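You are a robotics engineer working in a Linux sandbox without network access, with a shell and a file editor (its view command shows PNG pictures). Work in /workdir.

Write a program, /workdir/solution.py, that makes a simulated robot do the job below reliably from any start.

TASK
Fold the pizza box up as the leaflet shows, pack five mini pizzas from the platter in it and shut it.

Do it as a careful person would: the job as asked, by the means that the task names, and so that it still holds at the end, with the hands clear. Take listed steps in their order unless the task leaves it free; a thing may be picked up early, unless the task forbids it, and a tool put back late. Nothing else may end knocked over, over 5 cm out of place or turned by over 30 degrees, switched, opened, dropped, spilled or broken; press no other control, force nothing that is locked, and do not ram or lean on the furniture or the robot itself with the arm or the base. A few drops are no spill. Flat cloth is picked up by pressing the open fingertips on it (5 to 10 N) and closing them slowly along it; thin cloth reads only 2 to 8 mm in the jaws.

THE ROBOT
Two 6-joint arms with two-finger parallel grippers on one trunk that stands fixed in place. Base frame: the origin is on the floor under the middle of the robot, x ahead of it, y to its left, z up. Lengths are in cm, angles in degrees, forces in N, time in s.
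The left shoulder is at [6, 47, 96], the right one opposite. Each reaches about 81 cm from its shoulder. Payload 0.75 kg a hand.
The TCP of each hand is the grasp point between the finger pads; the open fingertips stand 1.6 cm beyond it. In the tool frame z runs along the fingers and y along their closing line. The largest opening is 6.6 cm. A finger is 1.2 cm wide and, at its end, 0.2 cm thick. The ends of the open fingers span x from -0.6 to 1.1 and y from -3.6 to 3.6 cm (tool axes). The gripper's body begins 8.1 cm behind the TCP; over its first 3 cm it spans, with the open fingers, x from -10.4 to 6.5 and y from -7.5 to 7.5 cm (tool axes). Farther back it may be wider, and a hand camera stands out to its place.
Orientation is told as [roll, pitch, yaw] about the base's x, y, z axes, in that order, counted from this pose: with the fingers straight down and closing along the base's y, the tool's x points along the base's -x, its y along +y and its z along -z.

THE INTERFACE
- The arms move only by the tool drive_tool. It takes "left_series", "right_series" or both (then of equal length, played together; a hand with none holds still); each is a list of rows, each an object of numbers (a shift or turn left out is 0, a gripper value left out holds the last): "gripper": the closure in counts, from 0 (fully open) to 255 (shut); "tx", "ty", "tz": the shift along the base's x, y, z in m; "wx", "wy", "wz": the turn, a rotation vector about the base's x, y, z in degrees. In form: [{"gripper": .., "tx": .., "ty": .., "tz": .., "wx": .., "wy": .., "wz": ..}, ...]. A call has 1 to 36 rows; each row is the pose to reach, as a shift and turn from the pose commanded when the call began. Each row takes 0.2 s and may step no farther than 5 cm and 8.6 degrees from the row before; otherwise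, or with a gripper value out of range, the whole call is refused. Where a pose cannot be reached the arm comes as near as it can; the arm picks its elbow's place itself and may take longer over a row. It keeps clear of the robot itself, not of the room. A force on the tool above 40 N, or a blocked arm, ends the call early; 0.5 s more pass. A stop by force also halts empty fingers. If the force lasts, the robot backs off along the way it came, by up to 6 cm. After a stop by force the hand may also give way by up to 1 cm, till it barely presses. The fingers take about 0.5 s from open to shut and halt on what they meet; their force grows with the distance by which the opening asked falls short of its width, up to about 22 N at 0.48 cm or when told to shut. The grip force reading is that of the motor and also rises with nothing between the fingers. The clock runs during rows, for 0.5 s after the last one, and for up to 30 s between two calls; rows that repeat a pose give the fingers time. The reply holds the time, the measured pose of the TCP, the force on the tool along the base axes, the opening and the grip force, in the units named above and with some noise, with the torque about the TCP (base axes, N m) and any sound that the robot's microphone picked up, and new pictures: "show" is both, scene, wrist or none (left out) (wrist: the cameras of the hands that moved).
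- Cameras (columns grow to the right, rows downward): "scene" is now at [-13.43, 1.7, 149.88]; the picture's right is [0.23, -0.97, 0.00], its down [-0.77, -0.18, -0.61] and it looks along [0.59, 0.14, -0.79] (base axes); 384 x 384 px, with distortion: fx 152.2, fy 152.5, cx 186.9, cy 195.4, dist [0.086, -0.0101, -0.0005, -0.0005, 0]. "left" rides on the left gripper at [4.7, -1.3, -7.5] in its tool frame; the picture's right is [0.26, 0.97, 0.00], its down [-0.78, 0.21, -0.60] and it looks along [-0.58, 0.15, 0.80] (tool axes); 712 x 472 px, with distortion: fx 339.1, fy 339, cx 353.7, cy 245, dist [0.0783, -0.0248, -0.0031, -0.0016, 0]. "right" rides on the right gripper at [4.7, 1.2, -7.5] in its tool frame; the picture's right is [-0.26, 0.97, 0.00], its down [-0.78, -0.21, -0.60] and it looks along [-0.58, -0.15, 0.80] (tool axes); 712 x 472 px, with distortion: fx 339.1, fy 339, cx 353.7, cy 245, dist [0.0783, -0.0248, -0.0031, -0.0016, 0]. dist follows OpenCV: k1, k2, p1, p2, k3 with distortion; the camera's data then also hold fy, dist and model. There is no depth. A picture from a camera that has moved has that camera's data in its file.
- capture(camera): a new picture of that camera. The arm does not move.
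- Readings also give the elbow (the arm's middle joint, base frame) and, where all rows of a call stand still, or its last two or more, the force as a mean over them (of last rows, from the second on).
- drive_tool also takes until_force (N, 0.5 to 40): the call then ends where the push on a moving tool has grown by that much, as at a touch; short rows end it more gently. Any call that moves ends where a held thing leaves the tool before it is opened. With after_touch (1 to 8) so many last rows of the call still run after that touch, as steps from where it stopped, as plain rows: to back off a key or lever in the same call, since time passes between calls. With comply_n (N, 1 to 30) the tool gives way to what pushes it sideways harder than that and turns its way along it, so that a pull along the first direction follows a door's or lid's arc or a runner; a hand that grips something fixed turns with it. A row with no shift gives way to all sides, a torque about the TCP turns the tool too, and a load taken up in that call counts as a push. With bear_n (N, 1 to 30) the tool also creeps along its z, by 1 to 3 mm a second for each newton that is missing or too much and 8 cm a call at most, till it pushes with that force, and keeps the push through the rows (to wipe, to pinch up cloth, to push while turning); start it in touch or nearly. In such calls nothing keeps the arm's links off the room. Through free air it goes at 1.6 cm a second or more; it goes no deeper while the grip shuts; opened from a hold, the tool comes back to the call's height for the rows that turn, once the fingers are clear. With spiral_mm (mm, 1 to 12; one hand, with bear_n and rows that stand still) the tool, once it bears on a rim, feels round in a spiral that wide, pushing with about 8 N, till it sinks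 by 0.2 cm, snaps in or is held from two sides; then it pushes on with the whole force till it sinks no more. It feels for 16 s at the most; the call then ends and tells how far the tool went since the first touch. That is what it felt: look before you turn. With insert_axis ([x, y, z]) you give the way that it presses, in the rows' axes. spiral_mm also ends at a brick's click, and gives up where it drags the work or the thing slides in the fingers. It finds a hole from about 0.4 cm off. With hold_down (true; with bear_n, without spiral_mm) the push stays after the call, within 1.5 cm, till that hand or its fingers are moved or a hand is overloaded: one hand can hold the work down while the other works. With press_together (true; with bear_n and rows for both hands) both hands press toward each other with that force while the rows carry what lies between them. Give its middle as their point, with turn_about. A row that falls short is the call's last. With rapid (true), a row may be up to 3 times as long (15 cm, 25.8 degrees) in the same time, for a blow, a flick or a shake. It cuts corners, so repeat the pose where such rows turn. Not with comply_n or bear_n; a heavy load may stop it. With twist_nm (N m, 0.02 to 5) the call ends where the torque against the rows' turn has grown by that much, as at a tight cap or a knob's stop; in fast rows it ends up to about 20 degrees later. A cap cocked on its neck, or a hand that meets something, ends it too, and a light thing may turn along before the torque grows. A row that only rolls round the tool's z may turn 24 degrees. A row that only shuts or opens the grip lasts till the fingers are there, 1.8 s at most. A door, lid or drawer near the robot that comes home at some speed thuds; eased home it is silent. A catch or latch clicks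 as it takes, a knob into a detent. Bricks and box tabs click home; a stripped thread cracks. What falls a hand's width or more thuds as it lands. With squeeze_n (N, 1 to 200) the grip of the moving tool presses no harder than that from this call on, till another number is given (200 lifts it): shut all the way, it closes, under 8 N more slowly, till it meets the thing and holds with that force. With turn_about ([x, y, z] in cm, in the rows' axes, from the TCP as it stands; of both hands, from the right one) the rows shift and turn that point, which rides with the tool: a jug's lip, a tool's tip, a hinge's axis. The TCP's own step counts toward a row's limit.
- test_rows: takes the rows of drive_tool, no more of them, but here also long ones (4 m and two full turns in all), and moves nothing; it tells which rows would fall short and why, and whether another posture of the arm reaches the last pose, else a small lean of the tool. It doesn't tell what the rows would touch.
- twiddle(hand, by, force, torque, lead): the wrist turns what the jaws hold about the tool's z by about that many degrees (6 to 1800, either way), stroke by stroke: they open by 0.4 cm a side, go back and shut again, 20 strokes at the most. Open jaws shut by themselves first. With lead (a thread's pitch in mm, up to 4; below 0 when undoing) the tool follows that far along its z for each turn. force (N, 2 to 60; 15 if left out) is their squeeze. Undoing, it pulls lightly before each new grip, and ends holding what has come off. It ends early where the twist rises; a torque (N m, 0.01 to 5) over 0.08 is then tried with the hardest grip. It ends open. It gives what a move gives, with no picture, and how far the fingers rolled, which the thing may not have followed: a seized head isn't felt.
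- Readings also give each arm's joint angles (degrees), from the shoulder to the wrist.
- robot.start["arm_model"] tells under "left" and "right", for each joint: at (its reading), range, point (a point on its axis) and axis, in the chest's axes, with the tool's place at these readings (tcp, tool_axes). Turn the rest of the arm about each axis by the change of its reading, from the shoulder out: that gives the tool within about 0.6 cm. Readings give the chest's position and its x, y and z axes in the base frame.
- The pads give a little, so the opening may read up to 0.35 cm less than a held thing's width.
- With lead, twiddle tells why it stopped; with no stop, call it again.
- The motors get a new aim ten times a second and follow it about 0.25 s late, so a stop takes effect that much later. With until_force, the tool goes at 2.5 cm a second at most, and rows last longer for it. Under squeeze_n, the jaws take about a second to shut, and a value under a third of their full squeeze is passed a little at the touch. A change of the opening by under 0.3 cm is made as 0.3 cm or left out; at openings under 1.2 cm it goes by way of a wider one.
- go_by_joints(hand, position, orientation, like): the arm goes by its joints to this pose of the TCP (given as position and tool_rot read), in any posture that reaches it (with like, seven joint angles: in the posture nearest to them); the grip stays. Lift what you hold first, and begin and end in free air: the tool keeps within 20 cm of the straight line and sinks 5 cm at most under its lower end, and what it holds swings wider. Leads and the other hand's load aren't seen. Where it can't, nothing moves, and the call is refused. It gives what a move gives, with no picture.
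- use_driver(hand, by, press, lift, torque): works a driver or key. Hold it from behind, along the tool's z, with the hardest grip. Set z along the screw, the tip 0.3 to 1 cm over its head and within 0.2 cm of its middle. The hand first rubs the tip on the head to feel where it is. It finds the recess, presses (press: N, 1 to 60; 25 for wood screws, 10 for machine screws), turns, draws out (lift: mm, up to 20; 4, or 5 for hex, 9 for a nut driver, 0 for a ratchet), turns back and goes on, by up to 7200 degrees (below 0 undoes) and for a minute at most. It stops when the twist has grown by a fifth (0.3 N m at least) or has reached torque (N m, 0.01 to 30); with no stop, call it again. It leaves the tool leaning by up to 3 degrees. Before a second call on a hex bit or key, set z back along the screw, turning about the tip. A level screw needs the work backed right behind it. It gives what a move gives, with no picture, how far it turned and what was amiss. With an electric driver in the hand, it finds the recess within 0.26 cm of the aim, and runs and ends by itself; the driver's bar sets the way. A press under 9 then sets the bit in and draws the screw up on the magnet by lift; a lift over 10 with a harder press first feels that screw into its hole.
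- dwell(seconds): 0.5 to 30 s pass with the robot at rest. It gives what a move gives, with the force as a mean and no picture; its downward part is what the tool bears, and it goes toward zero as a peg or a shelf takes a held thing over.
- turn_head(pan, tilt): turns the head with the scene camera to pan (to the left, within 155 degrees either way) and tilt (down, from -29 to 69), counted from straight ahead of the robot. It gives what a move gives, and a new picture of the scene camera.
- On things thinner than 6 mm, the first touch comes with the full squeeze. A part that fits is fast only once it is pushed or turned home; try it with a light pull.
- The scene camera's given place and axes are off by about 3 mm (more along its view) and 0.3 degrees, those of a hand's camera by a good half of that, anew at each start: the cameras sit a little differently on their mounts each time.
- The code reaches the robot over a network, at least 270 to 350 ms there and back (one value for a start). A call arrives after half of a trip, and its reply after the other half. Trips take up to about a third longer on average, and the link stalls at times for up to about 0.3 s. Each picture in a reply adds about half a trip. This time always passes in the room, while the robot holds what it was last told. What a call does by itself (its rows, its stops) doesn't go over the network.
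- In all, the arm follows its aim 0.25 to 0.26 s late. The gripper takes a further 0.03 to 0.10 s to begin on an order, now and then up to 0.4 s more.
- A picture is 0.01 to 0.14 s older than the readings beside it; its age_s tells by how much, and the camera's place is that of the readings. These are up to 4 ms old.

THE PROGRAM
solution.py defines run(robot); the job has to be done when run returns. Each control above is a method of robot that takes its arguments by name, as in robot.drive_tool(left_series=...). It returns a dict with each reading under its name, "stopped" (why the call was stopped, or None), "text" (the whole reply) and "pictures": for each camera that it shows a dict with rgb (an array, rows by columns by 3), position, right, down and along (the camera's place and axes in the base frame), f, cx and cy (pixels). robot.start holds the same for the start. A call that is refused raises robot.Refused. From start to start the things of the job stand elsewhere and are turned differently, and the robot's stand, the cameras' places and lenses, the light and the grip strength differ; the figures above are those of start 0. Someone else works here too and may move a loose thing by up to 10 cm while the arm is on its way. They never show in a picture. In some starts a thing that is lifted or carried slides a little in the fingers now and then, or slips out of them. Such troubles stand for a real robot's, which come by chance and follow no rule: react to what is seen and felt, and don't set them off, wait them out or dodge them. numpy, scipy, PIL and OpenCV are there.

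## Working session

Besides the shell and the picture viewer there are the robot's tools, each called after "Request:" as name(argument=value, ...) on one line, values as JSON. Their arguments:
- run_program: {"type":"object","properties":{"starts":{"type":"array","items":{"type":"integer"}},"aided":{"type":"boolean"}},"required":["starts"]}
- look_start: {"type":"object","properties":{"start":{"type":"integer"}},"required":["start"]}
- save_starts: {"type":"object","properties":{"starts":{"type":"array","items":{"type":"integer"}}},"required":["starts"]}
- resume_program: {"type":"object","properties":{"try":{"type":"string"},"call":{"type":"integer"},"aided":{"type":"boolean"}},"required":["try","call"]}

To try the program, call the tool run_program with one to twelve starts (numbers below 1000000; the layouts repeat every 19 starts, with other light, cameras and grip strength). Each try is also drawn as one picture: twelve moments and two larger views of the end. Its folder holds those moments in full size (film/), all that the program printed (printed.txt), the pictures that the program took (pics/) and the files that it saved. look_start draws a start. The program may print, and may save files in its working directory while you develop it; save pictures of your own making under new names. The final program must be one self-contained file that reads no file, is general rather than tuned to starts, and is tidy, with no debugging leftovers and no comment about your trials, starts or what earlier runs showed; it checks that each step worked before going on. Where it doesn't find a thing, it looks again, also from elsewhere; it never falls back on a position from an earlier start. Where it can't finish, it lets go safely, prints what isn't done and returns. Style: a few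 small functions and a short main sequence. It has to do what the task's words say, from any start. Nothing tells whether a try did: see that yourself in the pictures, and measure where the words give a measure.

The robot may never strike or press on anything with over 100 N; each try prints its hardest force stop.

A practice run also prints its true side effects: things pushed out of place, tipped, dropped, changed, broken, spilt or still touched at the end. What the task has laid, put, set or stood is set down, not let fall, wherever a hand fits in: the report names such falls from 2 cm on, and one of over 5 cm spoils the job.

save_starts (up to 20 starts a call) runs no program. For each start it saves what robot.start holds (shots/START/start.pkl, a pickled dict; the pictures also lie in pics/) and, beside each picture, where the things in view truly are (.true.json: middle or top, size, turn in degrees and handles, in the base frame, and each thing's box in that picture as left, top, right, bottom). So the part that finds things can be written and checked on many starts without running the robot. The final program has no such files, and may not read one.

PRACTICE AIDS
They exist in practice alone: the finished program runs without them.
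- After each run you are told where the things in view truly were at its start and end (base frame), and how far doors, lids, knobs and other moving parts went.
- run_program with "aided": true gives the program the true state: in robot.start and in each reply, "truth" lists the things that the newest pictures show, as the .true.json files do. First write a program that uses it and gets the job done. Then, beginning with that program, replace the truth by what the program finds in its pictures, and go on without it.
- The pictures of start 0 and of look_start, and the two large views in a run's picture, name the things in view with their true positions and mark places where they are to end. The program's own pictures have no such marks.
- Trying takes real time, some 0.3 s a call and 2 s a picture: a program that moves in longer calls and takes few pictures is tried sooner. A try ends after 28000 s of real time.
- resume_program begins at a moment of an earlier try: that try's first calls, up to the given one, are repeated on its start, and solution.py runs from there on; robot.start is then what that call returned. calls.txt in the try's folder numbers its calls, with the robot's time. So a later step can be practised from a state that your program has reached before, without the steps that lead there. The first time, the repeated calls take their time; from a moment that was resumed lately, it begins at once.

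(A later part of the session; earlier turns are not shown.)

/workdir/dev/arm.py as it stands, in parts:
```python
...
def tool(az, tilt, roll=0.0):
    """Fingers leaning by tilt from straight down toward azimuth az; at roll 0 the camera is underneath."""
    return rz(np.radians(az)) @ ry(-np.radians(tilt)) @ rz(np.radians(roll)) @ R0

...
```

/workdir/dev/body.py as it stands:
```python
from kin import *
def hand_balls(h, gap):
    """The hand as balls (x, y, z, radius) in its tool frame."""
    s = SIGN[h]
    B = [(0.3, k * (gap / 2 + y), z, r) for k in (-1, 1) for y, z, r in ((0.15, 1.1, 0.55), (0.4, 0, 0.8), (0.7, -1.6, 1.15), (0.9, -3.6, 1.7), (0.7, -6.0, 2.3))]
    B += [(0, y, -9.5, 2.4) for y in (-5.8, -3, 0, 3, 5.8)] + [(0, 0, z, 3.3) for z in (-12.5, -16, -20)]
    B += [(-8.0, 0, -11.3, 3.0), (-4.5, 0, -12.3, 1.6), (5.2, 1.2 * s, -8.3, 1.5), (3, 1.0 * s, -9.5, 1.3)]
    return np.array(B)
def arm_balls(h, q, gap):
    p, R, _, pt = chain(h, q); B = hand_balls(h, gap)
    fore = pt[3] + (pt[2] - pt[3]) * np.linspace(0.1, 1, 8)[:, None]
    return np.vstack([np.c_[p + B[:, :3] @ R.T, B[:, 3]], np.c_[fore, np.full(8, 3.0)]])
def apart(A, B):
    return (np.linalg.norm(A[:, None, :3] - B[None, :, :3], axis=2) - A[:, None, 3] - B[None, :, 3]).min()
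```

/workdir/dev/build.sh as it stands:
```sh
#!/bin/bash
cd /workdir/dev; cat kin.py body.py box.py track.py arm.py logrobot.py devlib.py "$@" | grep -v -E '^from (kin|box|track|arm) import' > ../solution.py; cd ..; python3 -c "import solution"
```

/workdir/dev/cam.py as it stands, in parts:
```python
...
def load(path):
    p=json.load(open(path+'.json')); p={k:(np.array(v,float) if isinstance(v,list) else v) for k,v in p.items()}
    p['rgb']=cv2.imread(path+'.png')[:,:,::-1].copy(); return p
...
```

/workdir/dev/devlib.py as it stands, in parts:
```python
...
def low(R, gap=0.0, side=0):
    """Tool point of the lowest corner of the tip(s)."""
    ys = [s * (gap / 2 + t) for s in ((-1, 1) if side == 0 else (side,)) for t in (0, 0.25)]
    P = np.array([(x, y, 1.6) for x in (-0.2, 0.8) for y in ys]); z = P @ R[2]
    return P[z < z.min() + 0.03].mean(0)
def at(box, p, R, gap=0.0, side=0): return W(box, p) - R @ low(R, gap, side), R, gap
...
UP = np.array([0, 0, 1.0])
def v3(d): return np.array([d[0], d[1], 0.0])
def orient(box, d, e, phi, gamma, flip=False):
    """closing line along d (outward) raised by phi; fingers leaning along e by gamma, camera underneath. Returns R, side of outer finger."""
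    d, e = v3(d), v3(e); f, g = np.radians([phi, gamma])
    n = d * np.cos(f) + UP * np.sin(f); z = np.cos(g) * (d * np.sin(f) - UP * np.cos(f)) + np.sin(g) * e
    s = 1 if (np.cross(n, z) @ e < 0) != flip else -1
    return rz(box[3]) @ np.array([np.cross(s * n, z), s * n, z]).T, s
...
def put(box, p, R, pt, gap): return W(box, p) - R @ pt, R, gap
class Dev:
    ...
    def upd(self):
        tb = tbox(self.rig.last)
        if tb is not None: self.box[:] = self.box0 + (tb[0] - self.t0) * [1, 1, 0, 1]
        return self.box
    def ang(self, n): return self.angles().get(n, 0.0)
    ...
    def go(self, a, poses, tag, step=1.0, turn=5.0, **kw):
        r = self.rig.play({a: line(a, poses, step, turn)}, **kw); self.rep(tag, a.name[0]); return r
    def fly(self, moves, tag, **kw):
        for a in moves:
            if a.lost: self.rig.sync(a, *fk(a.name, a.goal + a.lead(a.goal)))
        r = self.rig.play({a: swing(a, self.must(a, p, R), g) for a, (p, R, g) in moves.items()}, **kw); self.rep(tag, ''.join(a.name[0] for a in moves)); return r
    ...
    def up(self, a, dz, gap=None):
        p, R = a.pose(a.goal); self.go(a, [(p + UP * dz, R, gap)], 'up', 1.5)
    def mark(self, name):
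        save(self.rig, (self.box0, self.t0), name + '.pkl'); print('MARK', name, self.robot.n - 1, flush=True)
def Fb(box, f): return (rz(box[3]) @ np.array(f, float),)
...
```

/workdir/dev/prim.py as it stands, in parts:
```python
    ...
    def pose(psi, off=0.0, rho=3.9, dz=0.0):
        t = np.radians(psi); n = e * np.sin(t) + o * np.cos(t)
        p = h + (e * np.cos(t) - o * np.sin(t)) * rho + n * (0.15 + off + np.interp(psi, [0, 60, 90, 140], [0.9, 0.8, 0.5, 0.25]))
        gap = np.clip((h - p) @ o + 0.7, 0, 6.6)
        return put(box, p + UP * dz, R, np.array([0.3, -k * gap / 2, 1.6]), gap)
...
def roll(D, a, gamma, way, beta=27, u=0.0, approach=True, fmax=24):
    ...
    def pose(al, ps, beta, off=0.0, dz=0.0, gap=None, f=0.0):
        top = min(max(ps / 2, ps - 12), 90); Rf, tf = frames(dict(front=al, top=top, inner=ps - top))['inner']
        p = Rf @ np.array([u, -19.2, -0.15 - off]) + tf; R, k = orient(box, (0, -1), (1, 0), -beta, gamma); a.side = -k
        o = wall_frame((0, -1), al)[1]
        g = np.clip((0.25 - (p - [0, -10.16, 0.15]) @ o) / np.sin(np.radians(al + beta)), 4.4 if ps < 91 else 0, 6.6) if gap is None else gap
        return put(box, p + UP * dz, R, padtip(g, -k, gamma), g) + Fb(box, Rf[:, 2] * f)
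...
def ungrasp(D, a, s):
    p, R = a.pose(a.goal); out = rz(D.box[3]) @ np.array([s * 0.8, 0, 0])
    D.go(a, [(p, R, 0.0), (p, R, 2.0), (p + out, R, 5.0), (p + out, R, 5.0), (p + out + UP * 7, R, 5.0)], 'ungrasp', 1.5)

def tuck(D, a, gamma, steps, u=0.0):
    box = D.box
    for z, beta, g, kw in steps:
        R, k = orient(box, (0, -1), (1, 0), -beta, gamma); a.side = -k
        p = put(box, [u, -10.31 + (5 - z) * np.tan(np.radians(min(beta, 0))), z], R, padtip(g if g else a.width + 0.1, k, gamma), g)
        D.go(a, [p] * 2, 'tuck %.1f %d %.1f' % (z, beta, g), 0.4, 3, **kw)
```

View /workdir/tmp/a.png

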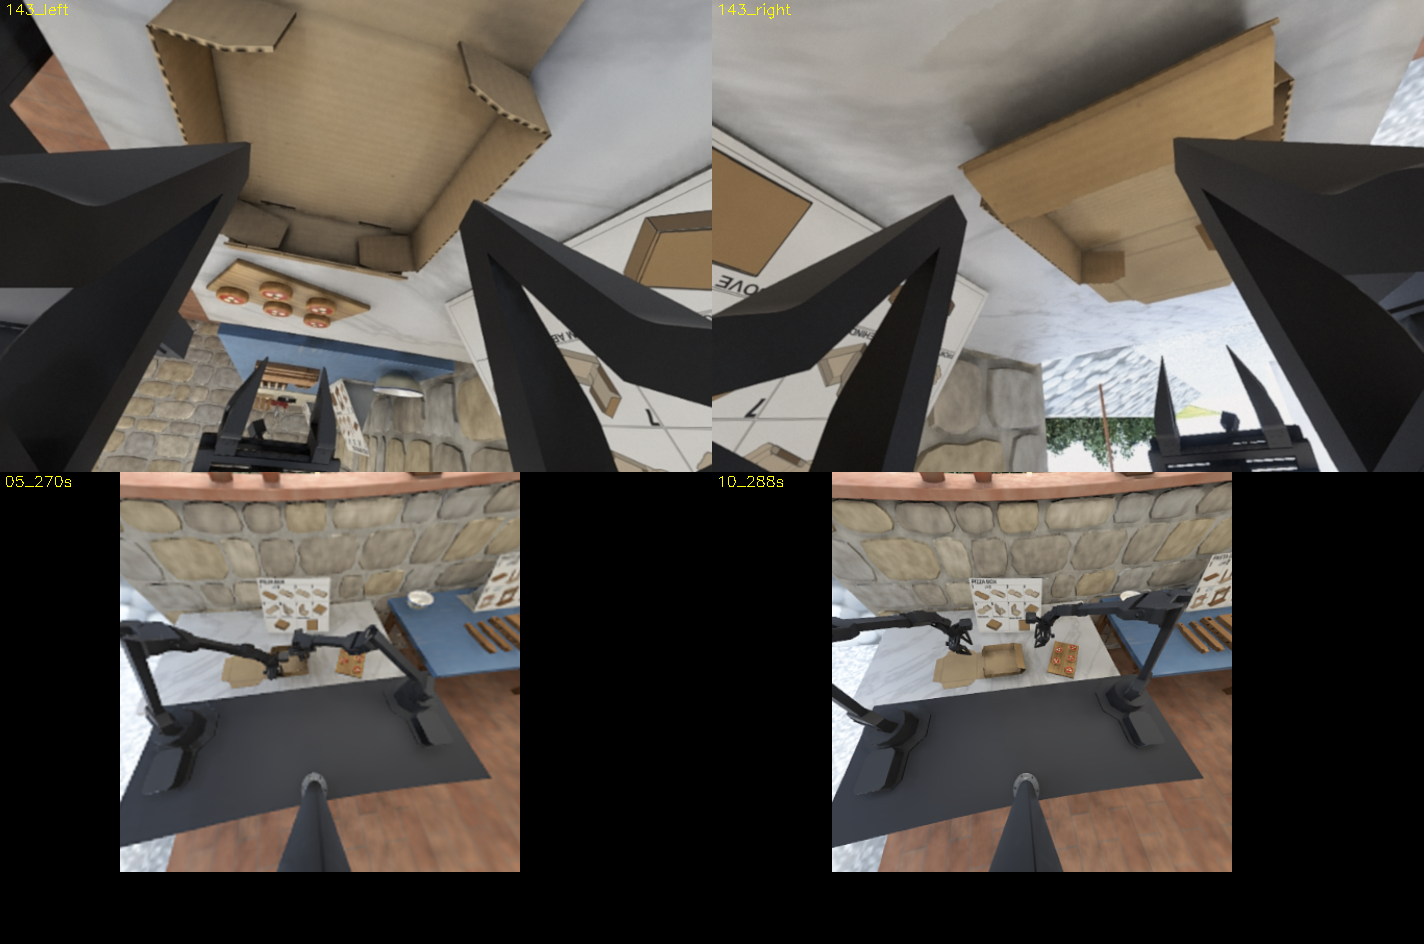

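```bash
cd /workdir/dev; cat > exp16.py <<'E'
def run(robot):
    D = Dev(robot, 1500, '/workdir/runs/022_start12/second.pkl'); L, Rr, box = D.L, D.R, D.box
    roll(D, Rr, 5, [(88, 95, 26), (89, 120, 20), (90, 130, 15)], approach=False)
    z = 1.9
    tuck(D, Rr, 12, [(z, 5, 3.0, {}), (z + 0.1, -12, 3.0, {})] + [(z + 0.1, b, 0, {}) for b in (-12, -6, 0)])
    D.mark('closed')
    p, R = Rr.pose(Rr.goal)
    D.go(Rr, [(p, R, 0.0)] * 4, 'light', squeeze_n=8)
    for dz, f in ((0, 6), (0.1, 12), (0.3, 16), (0.6, 18)):
        D.go(Rr, [(p - UP * dz, R, 0.0, -UP * f)] * 2, 'press %d' % f)
    D.go(Rr, [(p - UP * 0.6, R, 0.0, -UP * 18)] * 4, 'hard', squeeze_n=200)
    print(D.rig.last['text'][-600:])
    tuck(D, Rr, 12, [(z, 0, 3, {}), (8, 0, 3, {})])
    ungrasp(D, L, -1); D.fly({L: at(box, [0, 14, 14], tool(-90, 25), 6.6), Rr: at(box, [0, -20, 14], tool(80, 25), 6.6)}, 'away', show='both'); D.mark('rolled')
E
./build.sh prim.py exp16.py
```

```text
(no output)
```

Request:
resume_program(try="022_start12", call=82, aided=true)

```text
start 12: the program ran to its end; ended at 284 s after 21 calls; force stops 0; side effects: none; picture: runs/025_start12/film.png
truly, at the start (base frame, cm): pizza box middle [40.1, 6.6, 74.1], turned -1.0 degrees; mini pizza middle [35.9, -25.5, 76.0], turned -84.0 degrees; pizza box inside top [40.1, 6.8, 74.3], turned -1.0 degrees; mini pizza middle [43.7, -29.0, 76.0], turned 136.0 degrees; mini pizza middle [28.6, -31.5, 76.0], turned -14.0 degrees; mini pizza middle [44.2, -38.4, 76.0], turned 66.0 degrees; mini pizza middle [36.4, -35.0, 76.0], turned -154.0 degrees; pizza box left front ear middle [27.9, -5.9, 74.1], turned to -0.0 degrees (shut 90.0, open 0.0); pizza box left side middle [28.1, 6.8, 74.1], turned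 to 0.0 degrees (shut 90.0, open 0.0); pizza box front wall middle [39.9, -6.0, 74.1], turned to -0.0 degrees (shut 90.0, open 0.0); pizza box wall top middle [39.9, -8.7, 74.1], turned to -0.0 degrees (shut 90.0, open 0.0); pizza box inner wall middle [39.9, -11.4, 74.1], turned to 0.0 degrees (shut 90.0, open 0.0); pizza box left back ear middle [28.3, 19.3, 74.1], turned to 0.0 degrees (shut 90.0, open 0.0); pizza box right front ear middle [52.0, -6.3, 74.1], turned to -0.0 degrees (shut 90.0, open 0.0); pizza box back wall middle [40.3, 19.2, 74.1], turned to -0.0 degrees (shut 90.0, open 0.0); pizza box right side middle [52.2, 6.4, 74.1], turned to 0.0 degrees (shut 90.0, open 0.0)
truly, at the end (base frame, cm): pizza box middle [40.4, 6.7, 74.2], turned 1.0 degrees; mini pizza middle [35.9, -25.5, 76.0], turned -84.0 degrees; pizza box inside top [40.4, 6.8, 74.3], turned 1.0 degrees; mini pizza middle [43.7, -29.0, 76.0], turned 136.0 degrees; mini pizza middle [28.6, -31.5, 76.0], turned -14.0 degrees; mini pizza middle [44.2, -38.4, 76.0], turned 66.0 degrees; mini pizza middle [36.4, -35.0, 76.0], turned -154.0 degrees; pizza box wall top middle [40.5, -3.2, 79.0], turned to 80.2 degrees (shut 90.0, open 0.0); pizza box right back ear middle [47.4, 17.3, 76.6], turned to 74.5 degrees (shut 90.0, open 0.0); pizza box left back ear middle [33.4, 16.7, 76.5], turned to 84.2 degrees (shut 90.0, open 0.0); pizza box back wall middle [40.3, 19.3, 74.2], turned to -0.0 degrees (shut 90.0, open 0.0); pizza box front wall middle [40.5, -3.5, 76.6], turned to 89.5 degrees (shut 90.0, open 0.0); pizza box inner wall middle [40.5, -2.8, 76.7], turned to 98.8 degrees (shut 90.0, open 0.0); pizza box right front ear middle [47.3, -3.1, 76.6], turned to 89.6 degrees (shut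 90.0, open 0.0); pizza box left front ear middle [33.9, -3.2, 76.5], turned to 89.6 degrees (shut 90.0, open 0.0); pizza box lid middle [40.2, 31.3, 74.1], turned to 0.0 degrees (shut 90.0, open 0.0)
truly, parts that move: pizza box left front ear turns from 90 (shut) to 0 (open) degrees: -0 at the start, -0 to 90.1 on the way, 89.6 at the end; pizza box left side turns from 90 (shut) to 0 (open) degrees: 0 at the start, 0 to 91.6 on the way, 91.6 at the end; pizza box front wall turns from 90 (shut) to 0 (open) degrees: -0 at the start, -0 to 90.5 on the way, 89.5 at the end; pizza box wall top turns from 90 (shut) to 0 (open) degrees: -0 at the start, -0 to 98.2 on the way, 80.2 at the end; pizza box inner wall turns from 90 (shut) to 0 (open) degrees: 0 at the start, 0 to 111.9 on the way, 98.8 at the end; pizza box left back ear turns from 90 (shut) to 0 (open) degrees: 0 at the start, 0 to 84.2 on the way, 84.2 at the end; pizza box right front ear turns from 90 (shut) to 0 (open) degrees: -0 at the start, -0 to 89.6 on the way, 89.6 at the end; pizza box back wall turns from 90 (shut) to 0 (open) degrees: -0 at the start, -0.3 to 0.1 on the way, -0 at the end
5] e[ 0.07 -0.07 -0.05] F[ 8 10 -3] w0.8/23| box [-0.1 -0.6  0.2] -2 t0 bear+:74 fear-:90 front:90 inner:112 side+:89 side-:92 top:68
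MARK closed 9
10 light | r [ 0.04 -9.32  1.96] e[ 0.04 -0.09 -0.04] F[ 5  7 -4] w0.9/8| box [-0.1 -0.7  0.2] -2 t0 bear+:74 fear-:90 front:90 inner:112 side+:89 side-:92 top:68
11 press 6 | r [-0.03 -9.41  1.84] e[-0.03 -0.17 -0.16] F[-5 -4 14] w0.9/8| box [-0.2 -0.7  0.2] -2 t0 bear+:74 fear-:90 front:90 inner:101 side+:89 side-:92 top:79
12 press 12 | r [-0.05 -9.46  1.04] e[-0.05 -0.22 -0.86] F[1 2 9] w0.9/7| box [-0.2 -0.8  0.2] -2 t0 bear+:74 fear-:90 front:90 inner:100 side+:89 side-:92 top:80 heard: click, click
13 press 16 | r [-0.11 -9.44  0.77] e[-0.11 -0.23 -0.93] F[ 0  0 12] w0.9/7| box [-0.2 -0.8  0.2] -2 t0 bear+:74 fear-:90 front:90 inner:100 side+:89 side-:92 top:80
14 press 18 | r [-0.15 -9.43  0.47] e[-0.14 -0.21 -0.93] F[ 2  2 14] w0.9/7| box [-0.2 -0.8  0.2] -2 t0 bear+:74 fear-:90 front:90 inner:100 side+:89 side-:92 top:80
15 hard | r [-0.14 -9.48  0.46] e[-0.14 -0.22 -0.94] F[-5 -4 16] w0.9/23| box [-0.2 -0.8  0.2] -2 t0 bear+:74 fear-:90 front:90 inner:100 side+:89 side-:92 top:80
9.4, 0.0, 114.7, 48.2, 25.7, -80.4]
left_elbow: [19.7, 32.49, 119.21]
right_position: [41.2, -3.82, 76.07]
right_tool_rot: [-2.5, -11.5, -0.9]
right_ft_force: [-4.5, -4.6, 15.8]
right_mean force: [-2.67, -3.43, 15.89]
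right_torque: [0.22, -0.09, -0.02]
right_grip_width: 0.86
right_finger_force: 23.4
right_joint angles: [54.7, 52.6, 0.0, 64.9, -12.7, 58.7, 62.0]
right_elbow: [21.9, -24.59, 109.5]
right joints allow a turn about the tool's z of: [110.0, -230.0]
chest position: [-0.02, -0.01, 96.0]
chest axes: [[1.0, 0.0, 0.0002], [0.0, 1.0, 0.0], [-0.0002, 0.0, 1.0]]
head pan, tilt: [-8.0, 59.3]
16 tuck 1.9 0 3.0 | r [ 0.08 -7.1   2.1 ] e[0.08 0.07 0.2 ] F[-3 -5 -2] w3.0/0| box [ 0.  -0.6  0.2] -2 t0 bear+:74 fear-:90 front:90 inner:99 side+:89 side-:92 top:80
17 tuck 8.0 0 3.0 | r [-0.02 -7.15  7.85] e[-0.02  0.02 -0.15] F[ 1  2 -3] w3.0/0| box [ 0.  -0.5  0.2] -1 t0 bear+:74 fear-:90 front:90 inner:99 side+:89 side-:92 top:80
18 ungrasp | l [-7.78  4.67  7.64] e[ 0.    0.05 -0.24] F[-1  0 -4] w5.0/0| box [ 0.  -0.5  0.2] -1 t0 bear+:74 fear-:90 front:90 inner:99 side+:89 side-:92 top:80
21 away | l [ 0.09 14.05 13.93] e[ 0.09  0.05 -0.07] F[ 1  0 -4] w6.6/0| r [ -3.43 -19.33  13.99] e[-0.08 -0.02 -0.01] F[ 5  5 -1] w6.6/0| box [ 0.  -0.5  0.2] -1 t0 bear+:74 bear-:84 fear+:90 fear-:90 front:90 inner:99 top:80
MARK rolled 21
```

```bash
cd /workdir
cat dev/exp10.py | head -20; grep -h pinch runs/018_start12/printed.txt | head -24; python3 - <<'E'
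import json
for t in json.load(open('/workdir/shots/7/pics/000_scene.true.json'))['things']:
    if 'handles' in t or 'lid' in t['name'] or 'box' not in t['name']: print(t)
E
grep -n "lid" runs/025_start12/printed.txt | head -3
```

```text
def run(robot):
    D = Dev(robot, 1500, '/workdir/runs/010_start12/state.pkl'); L, Rr, box = D.L, D.R, D.box
    for name, s, v, gam in (('side-', -1, 4, 10), ('side+', 1, 5, 20)):
        for sq, pr in ((11, 16), (15, 20), (20, 24)):
            if pinch(D, L, name, (s * 9.65, v), (s, 0), (0, -1), 4.8, gam, sq, pr, (2, 6, 10, 16, 40)): break
        else: return
    D.fly({L: at(box, [0, 12, 12], tool(-90, 20))}, 'away'); D.mark('pinched')
    hold(D, Rr, 0, -7, 15)
    for top in (100, 130, 150, 178): sweep(D, L, 'side-', (-9.65, 5), (-1, 0), (0, -1), 4.8, 20, top)
    sweep(D, L, 'side+', (9.65, 5), (1, 0), (0, -1), 4.8, 20, 130, dwell=10)
    sweep(D, L, 'side+', (9.65, 5), (1, 0), (0, -1), 4.8, 20, 130)
    sweep(D, L, 'side+', (9.65, 5), (1, 0), (0, -1), 4.8, 20, 185, dwell=3)
    D.rig.take(D.robot.dwell(seconds=10)); D.rep('dwell', '')
    D.fly({L: at(box, [0, 20, 16], tool(-90, 25), 6.6)}, 'away', show='both'); D.mark('sides')
1 pinch above | l [-15.08   4.07   6.11] e[-0.02  0.07  0.1 ] F[-2  3  1] w6.6/0| box [-0.1 -0.5  0.1] -1 t0 
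2 pinch down | l [-15.08   4.06  -0.04] e[-0.02  0.06 -0.05] F[ 3 -3 21] w6.6/0| box [-0.1 -0.5  0.1] -1 t0 
3 pinch squeeze | l [-14.59   4.15  -0.02] e[-0.11  0.15 -0.06] F[-2  0 20] w5.9/13| box [-0.2 -0.5  0.1] -1 t0 
4 pinch 24 | l [-13.84   4.14   2.48] e[-0.31  0.14 -0.11] F[-7  1 18] w5.2/9| box [-0.2 -0.5  0.1] -1 t0 side-:31.3
6 pinch above | l [15.21  6.19  5.89] e[ 0.15  0.19 -0.12] F[-9  6  0] w6.6/0| box [-0.1 -0.5  0.1] -1 t0 
7 pinch down | l [15.02  6.29 -0.06] e[ 0.02  0.29 -0.07] F[-1  0 21] w6.5/0| box [-0.1 -0.5  0.1] -1 t0 side-:9.9
8 pinch squeeze | l [14.68  6.29 -0.04] e[ 0.23  0.29 -0.07] F[-1  3 19] w5.8/13| box [ 0.1 -0.5  0.1] -1 t0 side-:9.9
9 pinch 24 | l [9.82 5.95 0.36] e[-1.36 -0.05 -1.18] F[-4  2 17] w0.1/0| box [ 0.6 -0.8  0.1] -1 t0 side+:9.4 side-:9.9
MARK pinched 11
{'name': 'mini pizza', 'centre': [36.9, -29.5, 76.0], 'size': [5.4, 5.3, 1.6], 'yaw': -63.0, 'tilt': 0, 'foot_top_z': [75.2, 76.8], 'box': [223, 163, 234, 173]}
{'name': 'mini pizza', 'centre': [32.2, -37.6, 76.0], 'size': [5.4, 5.3, 1.6], 'yaw': 7.0, 'tilt': 0, 'foot_top_z': [75.2, 76.8], 'box': [242, 168, 255, 179]}
{'name': 'mini pizza', 'centre': [45.5, -29.9, 76.0], 'size': [5.4, 5.3, 1.6], 'yaw': 157.0, 'tilt': 0, 'foot_top_z': [75.2, 76.8], 'box': [219, 149, 230, 159]}
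{'name': 'mini pizza', 'centre': [49.2, -38.6, 76.0], 'size': [5.4, 5.3, 1.6], 'yaw': 87.0, 'tilt': 0, 'foot_top_z': [75.2, 76.8], 'box': [234, 141, 245, 151]}
{'name': 'mini pizza', 'centre': [40.7, -38.1, 76.0], 'size': [5.4, 5.3, 1.6], 'yaw': -133.0, 'tilt': 0, 'foot_top_z': [75.2, 76.8], 'box': [238, 155, 250, 164]}
{'name': 'pizza box lid', 'centre': [32.2, -6.4, 74.1], 'moves': 'turns', 'axis': [-1.0, -0.08, 0.0], 'pivot': [31.4, 3.3, 74.1], 'now': 0.0, 'shut_open': [90.0, 0.0], 'box': [159, 165, 208, 206]}
{'name': 'pizza box right lid wing', 'centre': [21.2, -7.6, 74.1], 'handles': [[19.9, -8.8, 74.1]], 'moves': 'turns', 'axis': [-0.08, 1.0, 0.0], 'pivot': [23.0, -7.1, 74.1], 'now': 0.0, 'shut_open': [90.0, 0.0], 'box': [168, 198, 206, 206]}
{'name': 'pizza box left back ear', 'centre': [43.2, 6.7, 74.1], 'handles': [[42.4, 4.6, 74.1]], 'moves': 'turns', 'axis': [-1.0, -0.08, 0.0], 'pivot': [43.0, 9.4, 74.1], 'now': 0.0, 'shut_open': [90.0, 0.0], 'box': [147, 165, 159, 174]}
{'name': 'pizza box left lid wing', 'centre': [43.3, -5.8, 74.1], 'handles': [[44.7, -6.8, 74.1]], 'moves': 'turns', 'axis': [0.08, -1.0, 0.0], 'pivot': [41.3, -5.6, 74.1], 'now': 0.0, 'shut_open': [90.0, 0.0], 'box': [160, 160, 195, 172]}
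{'name': 'pizza box lid flap', 'centre': [33.1, -17.9, 74.1], 'handles': [[33.2, -19.2, 74.1]], 'moves': 'turns', 'axis': [-1.0, -0.08, 0.0], 'pivot': [33.0, -16.0, 74.1], 'now': 0.0, 'shut_open': [90.0, 0.0], 'box': [198, 166, 216, 196]}
{'name': 'platter', 'centre': [40.9, -33.9, 74.6], 'size': [15.6, 25.0, 1.2], 'yaw': 87.0, 'tilt': 0, 'foot_top_z': [74.0, 75.2], 'box': [215, 141, 257, 185]}
```

```bash
cd /workdir/dev; cat >> prim.py <<'E'

def curl(D, a, name, h, d, e, Ln, gam, phi1, sq=12, press=16, shut=(), th0=None, stops=()):
    box = D.upd(); th0 = np.radians(max(D.ang(name), 0) if th0 is None else th0); d3 = v3(d)
    ain = 6.1 - Ln * np.cos(th0) - 0.15 * np.sin(th0); phi0 = -2.5
    off = (Ln * np.cos(th0) + ain) * np.sin(np.radians(2.5)) + Ln * np.sin(th0) - 0.3
    c = np.array([*h, 0.3]) - d3 * ain
    def pose(phi, gap, cmd, z=0.0, f=0.0):
        R, k = orient(box, d, e, phi, gam); a.side = k
        return put(box, c + UP * z - d3 * 0.1, R, low(R, gap, -k), cmd) + Fb(box, -f * UP - d3 * 2 * (f > 0 and cmd < 6.5))
    def span(phi):
        f = np.radians(phi); dl = np.arcsin(min((off + ain * np.sin(f) + 0.25) / Ln, 0.87))
        return Ln * np.cos(dl) + 0.15 * np.sin(dl) + ain * np.cos(f) - 0.15 * np.sin(f) - 0.1
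    D.fly({a: pose(phi0, 6.55, 6.6, 7)[:3]}, 'above')
    D.go(a, [pose(phi0, 6.55, 6.6, 1), pose(phi0, 6.55, 6.6), pose(phi0, 6.55, 6.6, 0, press)], 'down')
    P = lambda phi: pose(phi, span(phi), span(phi) - 0.7, 0, press)
    D.go(a, [P(phi0)] * 4, 'squeeze', squeeze_n=sq); was = phi0
    for t in (*stops, phi1):
        D.go(a, [P(x) for x in np.linspace(was, t, int((t - was) / 3) + 2)[1:]], 'curl %d' % t); was = t
    g = span(phi1)
    for phi, g1 in shut:
        n = int((g - g1) / 0.35) + 2
        D.go(a, [pose(x, y, y - 0.3, 0, press) for x, y in zip(np.linspace(was, phi, n), np.linspace(g, g1, n))], 'shut %d %.1f' % (phi, g1), squeeze_n=200); was, g = phi, g1
    D.go(a, [pose(was, x, x, 0, 6) for x in np.linspace(g, 6.55, int((6.55 - g) / 0.9) + 2)[1:]] + [pose(was, 6.55, 6.6, 0.5), pose(was, 6.55, 6.6, 4)], 'open', squeeze_n=200)
    print('   rest', name, D.ang(name))
E
cat > exp17.py <<'E'
def run(robot):
    D = Dev(robot, 1500, '/workdir/runs/025_start12/rolled.pkl'); L, Rr, box = D.L, D.R, D.box
    for name, h, d, e, Ln, gam in (('wing+', (9.2, 26), (1, 0), (0, -1), 3.95, 5), ('flap', (0, 34.3), (0, 1), (1, 0), 4.1, 5), ('wing-', (-9.2, 26), (-1, 0), (0, -1), 3.95, 5)):
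        try:
            for _ in range(2):
                curl(D, L, name, h, d, e, Ln, gam, 18, 15, 20)
                if D.ang(name) > 4: break
            else: continue
            curl(D, L, name, h, d, e, Ln, gam, 45, stops=(20, 35))
            if D.ang(name) < 28: continue
            curl(D, L, name, h, d, e, Ln, gam, 22, shut=((28, 3.5), (30, 2.5), (25, 1.6)))
        except Trouble as x: print(x)
    D.fly({L: at(box, [0, 24, 18], tool(-45, 15), 6.6)}, 'away', show='both'); D.mark('curled')
E
./build.sh prim.py exp17.py
```

```text
(no output)
```

Request:
resume_program(try="025_start12", call=103, aided=true)

```text
start 12: the program ran to its end; ended at 412 s after 55 calls; force stops 0; side effects: none; picture: runs/026_start12/film.png
truly, at the start (base frame, cm): pizza box middle [40.1, 6.6, 74.1], turned -1.0 degrees; mini pizza middle [35.9, -25.5, 76.0], turned -84.0 degrees; pizza box inside top [40.1, 6.8, 74.3], turned -1.0 degrees; mini pizza middle [43.7, -29.0, 76.0], turned 136.0 degrees; mini pizza middle [28.6, -31.5, 76.0], turned -14.0 degrees; mini pizza middle [44.2, -38.4, 76.0], turned 66.0 degrees; mini pizza middle [36.4, -35.0, 76.0], turned -154.0 degrees; pizza box left front ear middle [27.9, -5.9, 74.1], turned to -0.0 degrees (shut 90.0, open 0.0); pizza box left side middle [28.1, 6.8, 74.1], turned to 0.0 degrees (shut 90.0, open 0.0); pizza box front wall middle [39.9, -6.0, 74.1], turned to -0.0 degrees (shut 90.0, open 0.0); pizza box wall top middle [39.9, -8.7, 74.1], turned to -0.0 degrees (shut 90.0, open 0.0); pizza box inner wall middle [39.9, -11.4, 74.1], turned to 0.0 degrees (shut 90.0, open 0.0); pizza box left back ear middle [28.3, 19.3, 74.1], turned to 0.0 degrees (shut 90.0, open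 0.0); pizza box right front ear middle [52.0, -6.3, 74.1], turned to -0.0 degrees (shut 90.0, open 0.0); pizza box back wall middle [40.3, 19.2, 74.1], turned to -0.0 degrees (shut 90.0, open 0.0); pizza box right side middle [52.2, 6.4, 74.1], turned to 0.0 degrees (shut 90.0, open 0.0)
truly, at the end (base frame, cm): pizza box middle [43.9, 1.5, 74.1], turned -2.0 degrees; mini pizza middle [35.9, -25.5, 76.0], turned -84.0 degrees; pizza box inside top [43.9, 1.6, 74.3], turned -2.0 degrees; mini pizza middle [43.7, -29.0, 76.0], turned 136.0 degrees; mini pizza middle [28.6, -31.5, 76.0], turned -14.0 degrees; mini pizza middle [44.2, -38.4, 76.0], turned 66.0 degrees; mini pizza middle [36.4, -35.0, 76.0], turned -154.0 degrees; pizza box wall top middle [43.5, -8.4, 79.0], turned to 80.2 degrees (shut 90.0, open 0.0); pizza box front wall middle [43.5, -8.7, 76.6], turned to 89.5 degrees (shut 90.0, open 0.0); pizza box inner wall middle [43.5, -8.0, 76.7], turned to 98.8 degrees (shut 90.0, open 0.0); pizza box left front ear middle [36.9, -8.1, 76.5], turned to 89.6 degrees (shut 90.0, open 0.0); pizza box lid middle [44.9, 26.1, 74.1], turned to -0.0 degrees (shut 90.0, open 0.0); pizza box left lid wing middle [34.1, 26.8, 75.2], turned to 32.2 degrees (shut 90.0, open 0.0); pizza box left side middle [34.3, 1.9, 76.6], turned to 91.5 degrees (shut 90.0, open 0.0); pizza box lid flap middle [45.4, 37.4, 75.2], turned to 31.9 degrees (shut 90.0, open 0.0); pizza box left back ear middle [37.4, 11.9, 76.5], turned to 83.6 degrees (shut 90.0, open 0.0)
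truly, parts that move: pizza box left front ear turns from 90 (shut) to 0 (open) degrees: -0 at the start, -0 to 90.1 on the way, 89.6 at the end; pizza box left side turns from 90 (shut) to 0 (open) degrees: 0 at the start, 0 to 91.6 on the way, 91.5 at the end; pizza box front wall turns from 90 (shut) to 0 (open) degrees: -0 at the start, -0 to 90.5 on the way, 89.5 at the end; pizza box wall top turns from 90 (shut) to 0 (open) degrees: -0 at the start, -0 to 98.2 on the way, 80.2 at the end; pizza box inner wall turns from 90 (shut) to 0 (open) degrees: 0 at the start, 0 to 111.9 on the way, 98.8 at the end; pizza box left back ear turns from 90 (shut) to 0 (open) degrees: 0 at the start, 0 to 84.2 on the way, 83.6 at the end; pizza box right front ear turns from 90 (shut) to 0 (open) degrees: -0 at the start, -0 to 89.6 on the way, 89.6 at the end; pizza box back wall turns from 90 (shut) to 0 (open) degrees: -0 at the start, -0.3 to 0.1 on the way, -0.1 at the end
-1 t0 bear-:84 fear+:90 flap:32 front:90 inner:99 top:80 wing-:10
42 squeeze | l [-13.11  26.14   0.13] e[-0.12  0.14  0.1 ] F[-1 -1 12] w5.7/9| box [-0.1 -0.4  0.2] -1 t0 bear-:84 fear+:90 flap:32 front:90 inner:99 top:80 wing-:10
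43 curl 20 | l [-12.36  26.11   2.09] e[-0.16  0.11 -0.13] F[-2  0 11] w5.2/6| box [-0.1 -0.4  0.2] -1 t0 bear-:84 fear+:90 flap:32 front:90 inner:99 top:80 wing-:42
44 curl 35 | l [-11.53  26.1    3.02] e[-0.5   0.1  -0.16] F[-8  2 14] w4.6/3| box [-0.1 -0.4  0.2] -1 t0 bear-:84 fear+:90 flap:32 front:90 inner:99 top:80 wing-:61
45 curl 45 | l [-10.55  26.13   3.07] e[-0.57  0.13 -0.3 ] F[-9  2 12] w3.6/2| box [ 0.3 -0.7  0.2] -3 t0 bear-:84 fear+:90 flap:32 front:90 inner:99 top:80 wing-:54
46 open | l [-11.71  25.96   9.03] e[-0.   -0.04 -0.06] F[ 3 -2 -4] w6.5/0| box [ 1.1 -0.8  0.2] -3 t0 bear-:84 fear+:90 fear-:90 flap:32 front:90 inner:99 top:80 wing-:29
   rest wing- 28.8
47 above | l [-13.29  25.89   7.02] e[ 0.02 -0.11  0.02] F[ 6 -3 -2] w6.5/0| box [-0.  -0.5  0.2] -1 t0 bear-:84 fear+:90 fear-:90 flap:32 front:90 inner:99 top:80 wing-:29
48 down | l [-13.39  26.04   0.03] e[-0.09  0.04  0.03] F[ 1  0 14] w6.5/0| box [-0.  -0.5  0.2] -1 t0 bear-:84 fear+:90 flap:32 front:90 inner:99 top:80 wing-:29
49 squeeze | l [-12.62  26.1    0.06] e[-0.05  0.1   0.03] F[-2  1 15] w5.6/9| box [-0.1 -0.5  0.2] -1 t0 bear-:84 fear+:90 flap:32 front:90 inner:99 top:80 wing-:29
50 curl 22 | l [-11.33  26.06   1.95] e[-0.36  0.06 -0.14] F[-5  1 14] w4.2/4| box [-0.1 -0.5  0.2] -1 t0 bear-:84 fear+:90 flap:32 front:90 inner:99 top:80 wing-:69
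51 shut 28 3.5 | l [-10.93  26.06   2.09] e[-1.12  0.06  0.04] F[-13   4  20] w3.4/7| box [ 0.6 -0.7  0.2] -3 t0 bear-:84 fear+:90 fear-:90 flap:32 front:90 inner:99 top:80 wing-:51
52 shut 30 2.5 | l [-10.81  26.06   2.23] e[-1.49  0.06  0.32] F[-19   6  31] w3.4/23| box [ 0.6 -0.7  0.2] -3 t0 bear-:84 fear+:90 fear-:90 flap:32 front:90 inner:99 top:80 wing-:54
53 shut 25 1.6 | l [-9.97 25.73  1.93] e[-0.93 -0.27  0.46] F[-12   3  35] w3.4/23| box [ 2.3 -0.8  0.2] -1 t0 bear-:84 fear-:90 flap:32 front:90 inner:99 top:80 wing-:49
54 open | l [-12.61  26.04   7.11] e[ 0.09  0.04 -0.06] F[ 0  0 -5] w6.5/0| box [ 2.8 -0.7  0.1] -1 t0 bear-:84 fear+:90 fear-:90 flap:32 front:90 inner:99 top:80 wing-:32
   rest wing- 32.2
55 away | l [-2.37 21.58 17.89] e[-0.02  0.04 -0.11] F[ 1  0 -3] w6.5/0| box [ 2.8 -0.7  0.1] -1 t0 bear-:84 fear-:90 flap:32 front:90 inner:99 side-:92 top:80 wing-:32
MARK curled 55
```

```bash
cd /workdir; cut -c1-200 runs/026_start12/printed.txt | sed -E 's/(bear|fear|side)[+-]:[0-9]+ ?//g; s/(front|inner|top):[0-9]+ ?//g'
```

```text
1 above | l [13.77 26.08  7.  ] e[ 0.01  0.08 -0.  ] F[-6  2  1] w6.6/0| box [-0.1 -0.5  0.2] -1 t0 
2 down | l [13.69 26.14 -0.03] e[-0.05  0.14 -0.03] F[-1  0 19] w6.5/0| box [-0.1 -0.5  0.2] -1 t0 
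3 squeeze | l [13.52 26.13  0.  ] e[ 0.2   0.13 -0.02] F[11 -2 16] w6.2/13| box [ 0.  -0.5  0.2] -2 t0 
4 curl 18 | l [12.84 26.11  2.11] e[ 0.07  0.11 -0.08] F[ 5 -1 21] w6.0/13| box [ 0.  -0.5  0.2] -2 t0 wing+:32
5 open | l [13.4  26.14  6.44] e[-0.04  0.14  0.03] F[ 0 -1 -4] w6.6/0| box [ 0.  -0.5  0.2] -1 t0 wing+:10
   rest wing+ 10.3
6 above | l [13.64 25.95  6.96] e[-0.09 -0.05 -0.04] F[-6  2  1] w6.6/0| box [-0.1 -0.5  0.2] -1 t0 wing+:10
7 down | l [13.66 26.07 -0.04] e[-0.07  0.07 -0.04] F[-3  0 15] w6.6/0| box [-0.1 -0.5  0.2] -2 t0 wing+:10
8 squeeze | l [13.46 26.07 -0.02] e[ 0.21  0.07 -0.04] F[ 9 -1 16] w6.2/11| box [-0.1 -0.5  0.2] -2 t0 wing+:10
9 curl 20 | l [12.47 26.05  2.29] e[0.09 0.05 0.  ] F[ 7  0 15] w5.6/8| box [-0.1 -0.5  0.2] -2 t0 wing+:46
left hand cannot reach [48. 33. 77.]
10 above | l [-0.05 38.95  6.94] e[-0.05 -0.07 -0.06] F[ 6  0 -3] w6.6/0| box [-0.6 -0.5  0.1] 1 t0 wing+:19
11 down | l [-0.16 38.94  0.02] e[-0.16 -0.05  0.02] F[ 0 -1 18] w6.5/0| box [-0.6 -0.5  0.2] 1 t0 wing+:19
12 squeeze | l [-0.19 38.5   0.04] e[-0.19  0.16  0.  ] F[-2  3 20] w5.8/11| box [-0.6 -0.4  0.2] 1 t0 wing+:19
13 curl 18 | l [-0.26 37.56  1.9 ] e[-0.26 -0.1  -0.18] F[-1  2 16] w5.2/0| box [-0.6 -0.4  0.2] 1 t0 wing+:19
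14 open | l [-0.07 38.73  6.27] e[-0.07  0.04 -0.14] F[-1  0 -4] w6.6/0| box [-0.6 -0.4  0.1] 1 t0 wing+:19
   rest flap 0.3
15 above | l [ 0.09 38.96  7.01] e[ 0.09 -0.06  0.01] F[ 6 -2 -2] w6.6/0| box [-0.1 -0.5  0.1] -1 t0 wing+:19
16 down | l [-0.04 39.03  0.02] e[-0.04  0.03  0.02] F[ 2  0 17] w6.5/0| box [-0.1 -0.5  0.2] -1 t0 wing+:19
17 squeeze | l [-0.06 38.58  0.04] e[-0.06  0.21  0.01] F[ 1  4 22] w5.8/12| box [-0.1 -0.3  0.2] -1 t0 wing+:19
18 curl 18 | l [-0.08 37.93  2.04] e[-0.08  0.06 -0.1 ] F[-1  4 17] w5.6/9| box [-0.1 -0.3  0.2] -1 t0 flap:31 wing+:19
19 open | l [-0.04 38.76  6.28] e[-0.04  0.07 -0.13] F[-2 -1 -5] w6.6/0| box [-0.1 -0.3  0.2] -1 t0 flap:9 wing+:19
   rest flap 9.4
20 above | l [ 0.11 39.04  6.98] e[ 0.11  0.05 -0.03] F[ 7 -1 -2] w6.6/0| box [-0.1 -0.5  0.2] -1 t0 flap:9 wing+:19
21 down | l [-0.07 38.97  0.03] e[-0.07 -0.01  0.03] F[-1  0 18] w6.6/0| box [ 0.  -0.5  0.1] -1 t0 flap:9 wing+:19
22 squeeze | l [-0.11 38.46  0.07] e[-0.11  0.11  0.04] F[ 0  3 16] w5.9/10| box [ 0.  -0.3  0.2] -1 t0 flap:10 wing+:19
23 curl 20 | l [-0.13 37.66  2.12] e[-0.14  0.17 -0.12] F[ 0  3 11] w5.2/6| box [ 0.  -0.3  0.2] -1 t0 flap:42 wing+:19
24 curl 35 | l [-0.16 36.85  3.04] e[-0.16  0.51 -0.19] F[ 1  5 12] w4.6/3| box [ 0.  -0.4  0.2] -1 t0 flap:61 wing+:19
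25 curl 45 | l [-0.42 36.01  3.15] e[-0.42  0.64 -0.35] F[-1  4  8] w3.9/0| box [-0.  -1.6  0.2] -1 t0 flap:29 wing+:19
26 open | l [ 0.04 36.94  9.02] e[ 0.04 -0.03 -0.09] F[ 5 -2 -5] w6.5/0| box [ 0.  -2.5  0.2] -1 t0 flap:29 wing+:19
   rest flap 28.6
27 above | l [ 0.06 38.56  7.03] e[ 0.06 -0.01  0.03] F[ 6 -2 -2] w6.5/0| box [-0.1 -0.5  0.2] -1 t0 flap:29 wing+:19
28 down | l [-0.05 38.63  0.03] e[-0.05  0.07  0.03] F[-1  1 18] w6.5/0| box [-0.1 -0.5  0.2] -1 t0 flap:29 wing+:19
29 squeeze | l [-0.09 37.9   0.05] e[-0.09  0.12  0.01] F[ 1  3 14] w5.6/7| box [-0.1 -0.3  0.2] -1 t0 flap:29 wing+:19
30 curl 22 | l [-0.13 36.6   1.96] e[-0.13  0.33 -0.16] F[ 0  5 11] w4.3/2| box [-0.1 -0.3  0.2] -1 t0 flap:69 wing+:19
31 shut 28 3.5 | l [-0.26 36.21  2.09] e[-0.26  1.16  0.05] F[-3  9 20] w3.4/6| box [-0.3 -1.6  0.2] -1 t0 flap:50 wing+:19
32 shut 30 2.5 | l [-0.29 36.14  2.18] e[-0.29  1.58  0.27] F[-6 11 24] w3.4/23| box [-0.3 -1.6  0.2] -1 t0 flap:52 wing+:19
33 shut 25 1.6 | l [-0.01 35.79  1.93] e[-0.01  1.51  0.46] F[-6 10 32] w3.4/22| box [-0.6 -2.1  0.2] -2 t0 flap:48 wing+:19
34 open | l [-0.05 37.88  7.01] e[-0.05 -0.03 -0.15] F[-1  0 -4] w6.5/0| box [-0.7 -3.1  0.1] -3 t0 flap:32 wing+:19
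   rest flap 32.1
35 above | l [-13.69  26.05   7.08] e[0.03 0.05 0.07] F[ 4 -3 -2] w6.5/0| box [-0.1 -0.5  0.1] -1 t0 flap:32 
36 down | l [-13.79  25.98   0.02] e[-0.07 -0.02  0.02] F[ 1 -1 18] w6.5/0| box [-0.1 -0.5  0.2] -1 t0 flap:32 
37 squeeze | l [-13.6   26.     0.04] e[-0.3   0.    0.02] F[-5  1 20] w6.2/13| box [-0.1 -0.5  0.2] 0 t0 flap:32 
38 curl 18 | l [-12.91  26.     2.13] e[-0.21 -0.   -0.03] F[-6  1 18] w5.8/10| box [-0.1 -0.5  0.2] 0 t0 flap:32 wing-:32
39 open | l [-13.5   26.05   6.33] e[-0.08  0.05 -0.07] F[ 0  0 -5] w6.5/0| box [ 0.1 -0.7  0.2] -1 t0 flap:32 wing-:10
   rest wing- 10.0
40 above | l [-13.66  25.93   7.07] e[ 0.05 -0.07  0.07] F[ 4 -4 -2] w6.5/0| box [-0.1 -0.5  0.2] -1 t0 flap:32 wing-:10
41 down | l [-13.81  26.11   0.02] e[-0.1   0.11  0.02] F[ 1  1 19] w6.5/0| box [-0.1 -0.5  0.2] -1 t0 flap:32 wing-:10
42 squeeze | l [-13.11  26.14   0.13] e[-0.12  0.14  0.1 ] F[-1 -1 12] w5.7/9| box [-0.1 -0.4  0.2] -1 t0 flap:32 wing-:10
43 curl 20 | l [-12.36  26.11   2.09] e[-0.16  0.11 -0.13] F[-2  0 11] w5.2/6| box [-0.1 -0.4  0.2] -1 t0 flap:32 wing-:42
44 curl 35 | l [-11.53  26.1    3.02] e[-0.5   0.1  -0.16] F[-8  2 14] w4.6/3| box [-0.1 -0.4  0.2] -1 t0 flap:32 wing-:61
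45 curl 45 | l [-10.55  26.13   3.07] e[-0.57  0.13 -0.3 ] F[-9  2 12] w3.6/2| box [ 0.3 -0.7  0.2] -3 t0 flap:32 wing-:54
46 open | l [-11.71  25.96   9.03] e[-0.   -0.04 -0.06] F[ 3 -2 -4] w6.5/0| box [ 1.1 -0.8  0.2] -3 t0 flap:32 wing-:29
   rest wing- 28.8
47 above | l [-13.29  25.89   7.02] e[ 0.02 -0.11  0.02] F[ 6 -3 -2] w6.5/0| box [-0.  -0.5  0.2] -1 t0 flap:32 wing-:29
48 down | l [-13.39  26.04   0.03] e[-0.09  0.04  0.03] F[ 1  0 14] w6.5/0| box [-0.  -0.5  0.2] -1 t0 flap:32 wing-:29
49 squeeze | l [-12.62  26.1    0.06] e[-0.05  0.1   0.03] F[-2  1 15] w5.6/9| box [-0.1 -0.5  0.2] -1 t0 flap:32 wing-:29
50 curl 22 | l [-11.33  26.06   1.95] e[-0.36  0.06 -0.14] F[-5  1 14] w4.2/4| box [-0.1 -0.5  0.2] -1 t0 flap:32 wing-:69
51 shut 28 3.5 | l [-10.93  26.06   2.09] e[-1.12  0.06  0.04] F[-13   4  20] w3.4/7| box [ 0.6 -0.7  0.2] -3 t0 flap:32 wing-:51
52 shut 30 2.5 | l [-10.81  26.06   2.23] e[-1.49  0.06  0.32] F[-19   6  31] w3.4/23| box [ 0.6 -0.7  0.2] -3 t0 flap:32 wing-:54
53 shut 25 1.6 | l [-9.97 25.73  1.93] e[-0.93 -0.27  0.46] F[-12   3  35] w3.4/23| box [ 2.3 -0.8  0.2] -1 t0 flap:32 wing-:49
54 open | l [-12.61  26.04   7.11] e[ 0.09  0.04 -0.06] F[ 0  0 -5] w6.5/0| box [ 2.8 -0.7  0.1] -1 t0 flap:32 wing-:32
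   rest wing- 32.2
55 away | l [-2.37 21.58 17.89] e[-0.02  0.04 -0.11] F[ 1  0 -3] w6.5/0| box [ 2.8 -0.7  0.1] -1 t0 flap:32 wing-:32
MARK curled 55
```

```bash
cd /workdir/dev; cat >> prim.py <<'E'

def curl(D, a, name, h, d, e, Ln, gam, top=178, phimax=36, sq=9, press=28, th0=None, every=6, ff=5):
    box = D.upd(); th0 = np.radians(max(D.ang(name), 0) if th0 is None else th0); d3 = v3(d)
    face = lambda r, th: r * np.array([np.cos(th), np.sin(th)]) + 0.15 * np.array([np.sin(th), -np.cos(th)]) - [0, 0.15]
    E = face(Ln, th0); ain = min(6.15 - E[0], Ln + 0.5); E[0] += ain; fm = np.radians(phimax)
    phi0 = max(np.radians(-2.5), np.arctan2(E[1], E[0]) - np.arcsin(min(max(Ln - ain * np.sin(fm), 0.8) / np.hypot(*E), 1)))
    off = E[1] * np.cos(phi0) - E[0] * np.sin(phi0); way = []; r = None
    for th in np.arange(th0, np.radians(top) + 0.01, np.radians(5)):
        if r is None:
            E = face(Ln, th) + [ain, 0]; phi = max([np.arctan2(E[1], E[0]) - np.arcsin(min(off / np.hypot(*E), 1))] + [w[0] for w in way])
            if phi > fm:
                phi = fm
                if th - phi < np.radians(58): break
            gap = E @ [np.cos(phi), np.sin(phi)]
            if th - phi > np.pi / 2: r = ain * np.sin(phi)
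        if r is not None:
            P = face(r, th) + [ain, 0]; phi, gap = np.arctan2(P[1], P[0]), np.hypot(*P)
            if (face(Ln, th) + [ain, 0]) @ [np.cos(phi), np.sin(phi)] < 0.3: break
        way.append((phi, gap, np.degrees(th)))
    c = np.array([*h, 0.3]) - d3 * ain
    def pose(phi, gap, cmd, z=0.0, f=0.0, g=0.0):
        R, k = orient(box, d, e, np.degrees(phi), gam); a.side = k
        return put(box, c + UP * z - d3 * 0.1, R, low(R, gap, -k), cmd) + Fb(box, -f * UP - d3 * g)
    print('   plan a %.1f off %.1f phi0 %.0f r %s end %.0f' % (ain, off, np.degrees(phi0), r, way[-1][2]))
    D.fly({a: pose(phi0, 6.55, 6.6, 7)[:3]}, 'above')
    D.go(a, [pose(phi0, 6.55, 6.6, 1), pose(phi0, 6.55, 6.6), pose(phi0, 6.55, 6.6, 0, press)], 'down')
    P = lambda phi, gap, th: pose(phi, gap - 0.1, gap - 0.45, 0, press, ff)
    D.go(a, [P(*way[0])] * 3, 'squeeze', squeeze_n=sq)
    for i in range(1, len(way), every):
        part = way[i:i + every]
        D.go(a, [P(*w) for w in part], 'curl th%.0f phi%.0f g%.1f' % (part[-1][2], np.degrees(part[-1][0]), part[-1][1]), squeeze_n=sq if part[0][2] - np.degrees(part[0][0]) < 50 else 200)
    phi, g = way[-1][:2]; f1 = max(phi, np.radians(22)) if r else phi
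    D.go(a, [pose(x, y, y, 0, 6) for x, y in zip(np.linspace(phi, f1, 5), np.linspace(g, 6.55, 5))] + [pose(f1, 6.55, 6.6, 0.5), pose(f1, 6.55, 6.6, 4)], 'open', squeeze_n=200)
    print('   rest', name, D.ang(name))
E
cat > exp18.py <<'E'
def run(robot):
    D = Dev(robot, 1500, '/workdir/runs/026_start12/curled.pkl'); L, Rr, box = D.L, D.R, D.box
    D.known.update({'wing+': 19})
    for name, h, d, e, Ln, gam in (('flap', (0, 34.3), (0, 1), (1, 0), 4.1, 5), ('wing-', (-9.2, 26), (-1, 0), (0, -1), 3.95, 5), ('wing+', (9.2, 26), (1, 0), (0, -1), 3.95, 25)):
        try:
            for _ in range(3):
                curl(D, L, name, h, d, e, Ln, gam)
                if D.ang(name) > 88: break
        except Trouble as x: print(x); D.up(L, 8, 6.6)
    D.fly({L: at(box, [0, 24, 18], tool(-45, 15), 6.6)}, 'away', show='both'); D.mark('curled')
E
cat > show.sh <<'E'
#!/bin/bash
cut -c1-220 /workdir/runs/$1*/printed.txt | sed -E "s/($2)[+-]?:-?[0-9]+ ?//g"
E
chmod +x show.sh; ./build.sh prim.py exp18.py
```

```text
(no output)
```

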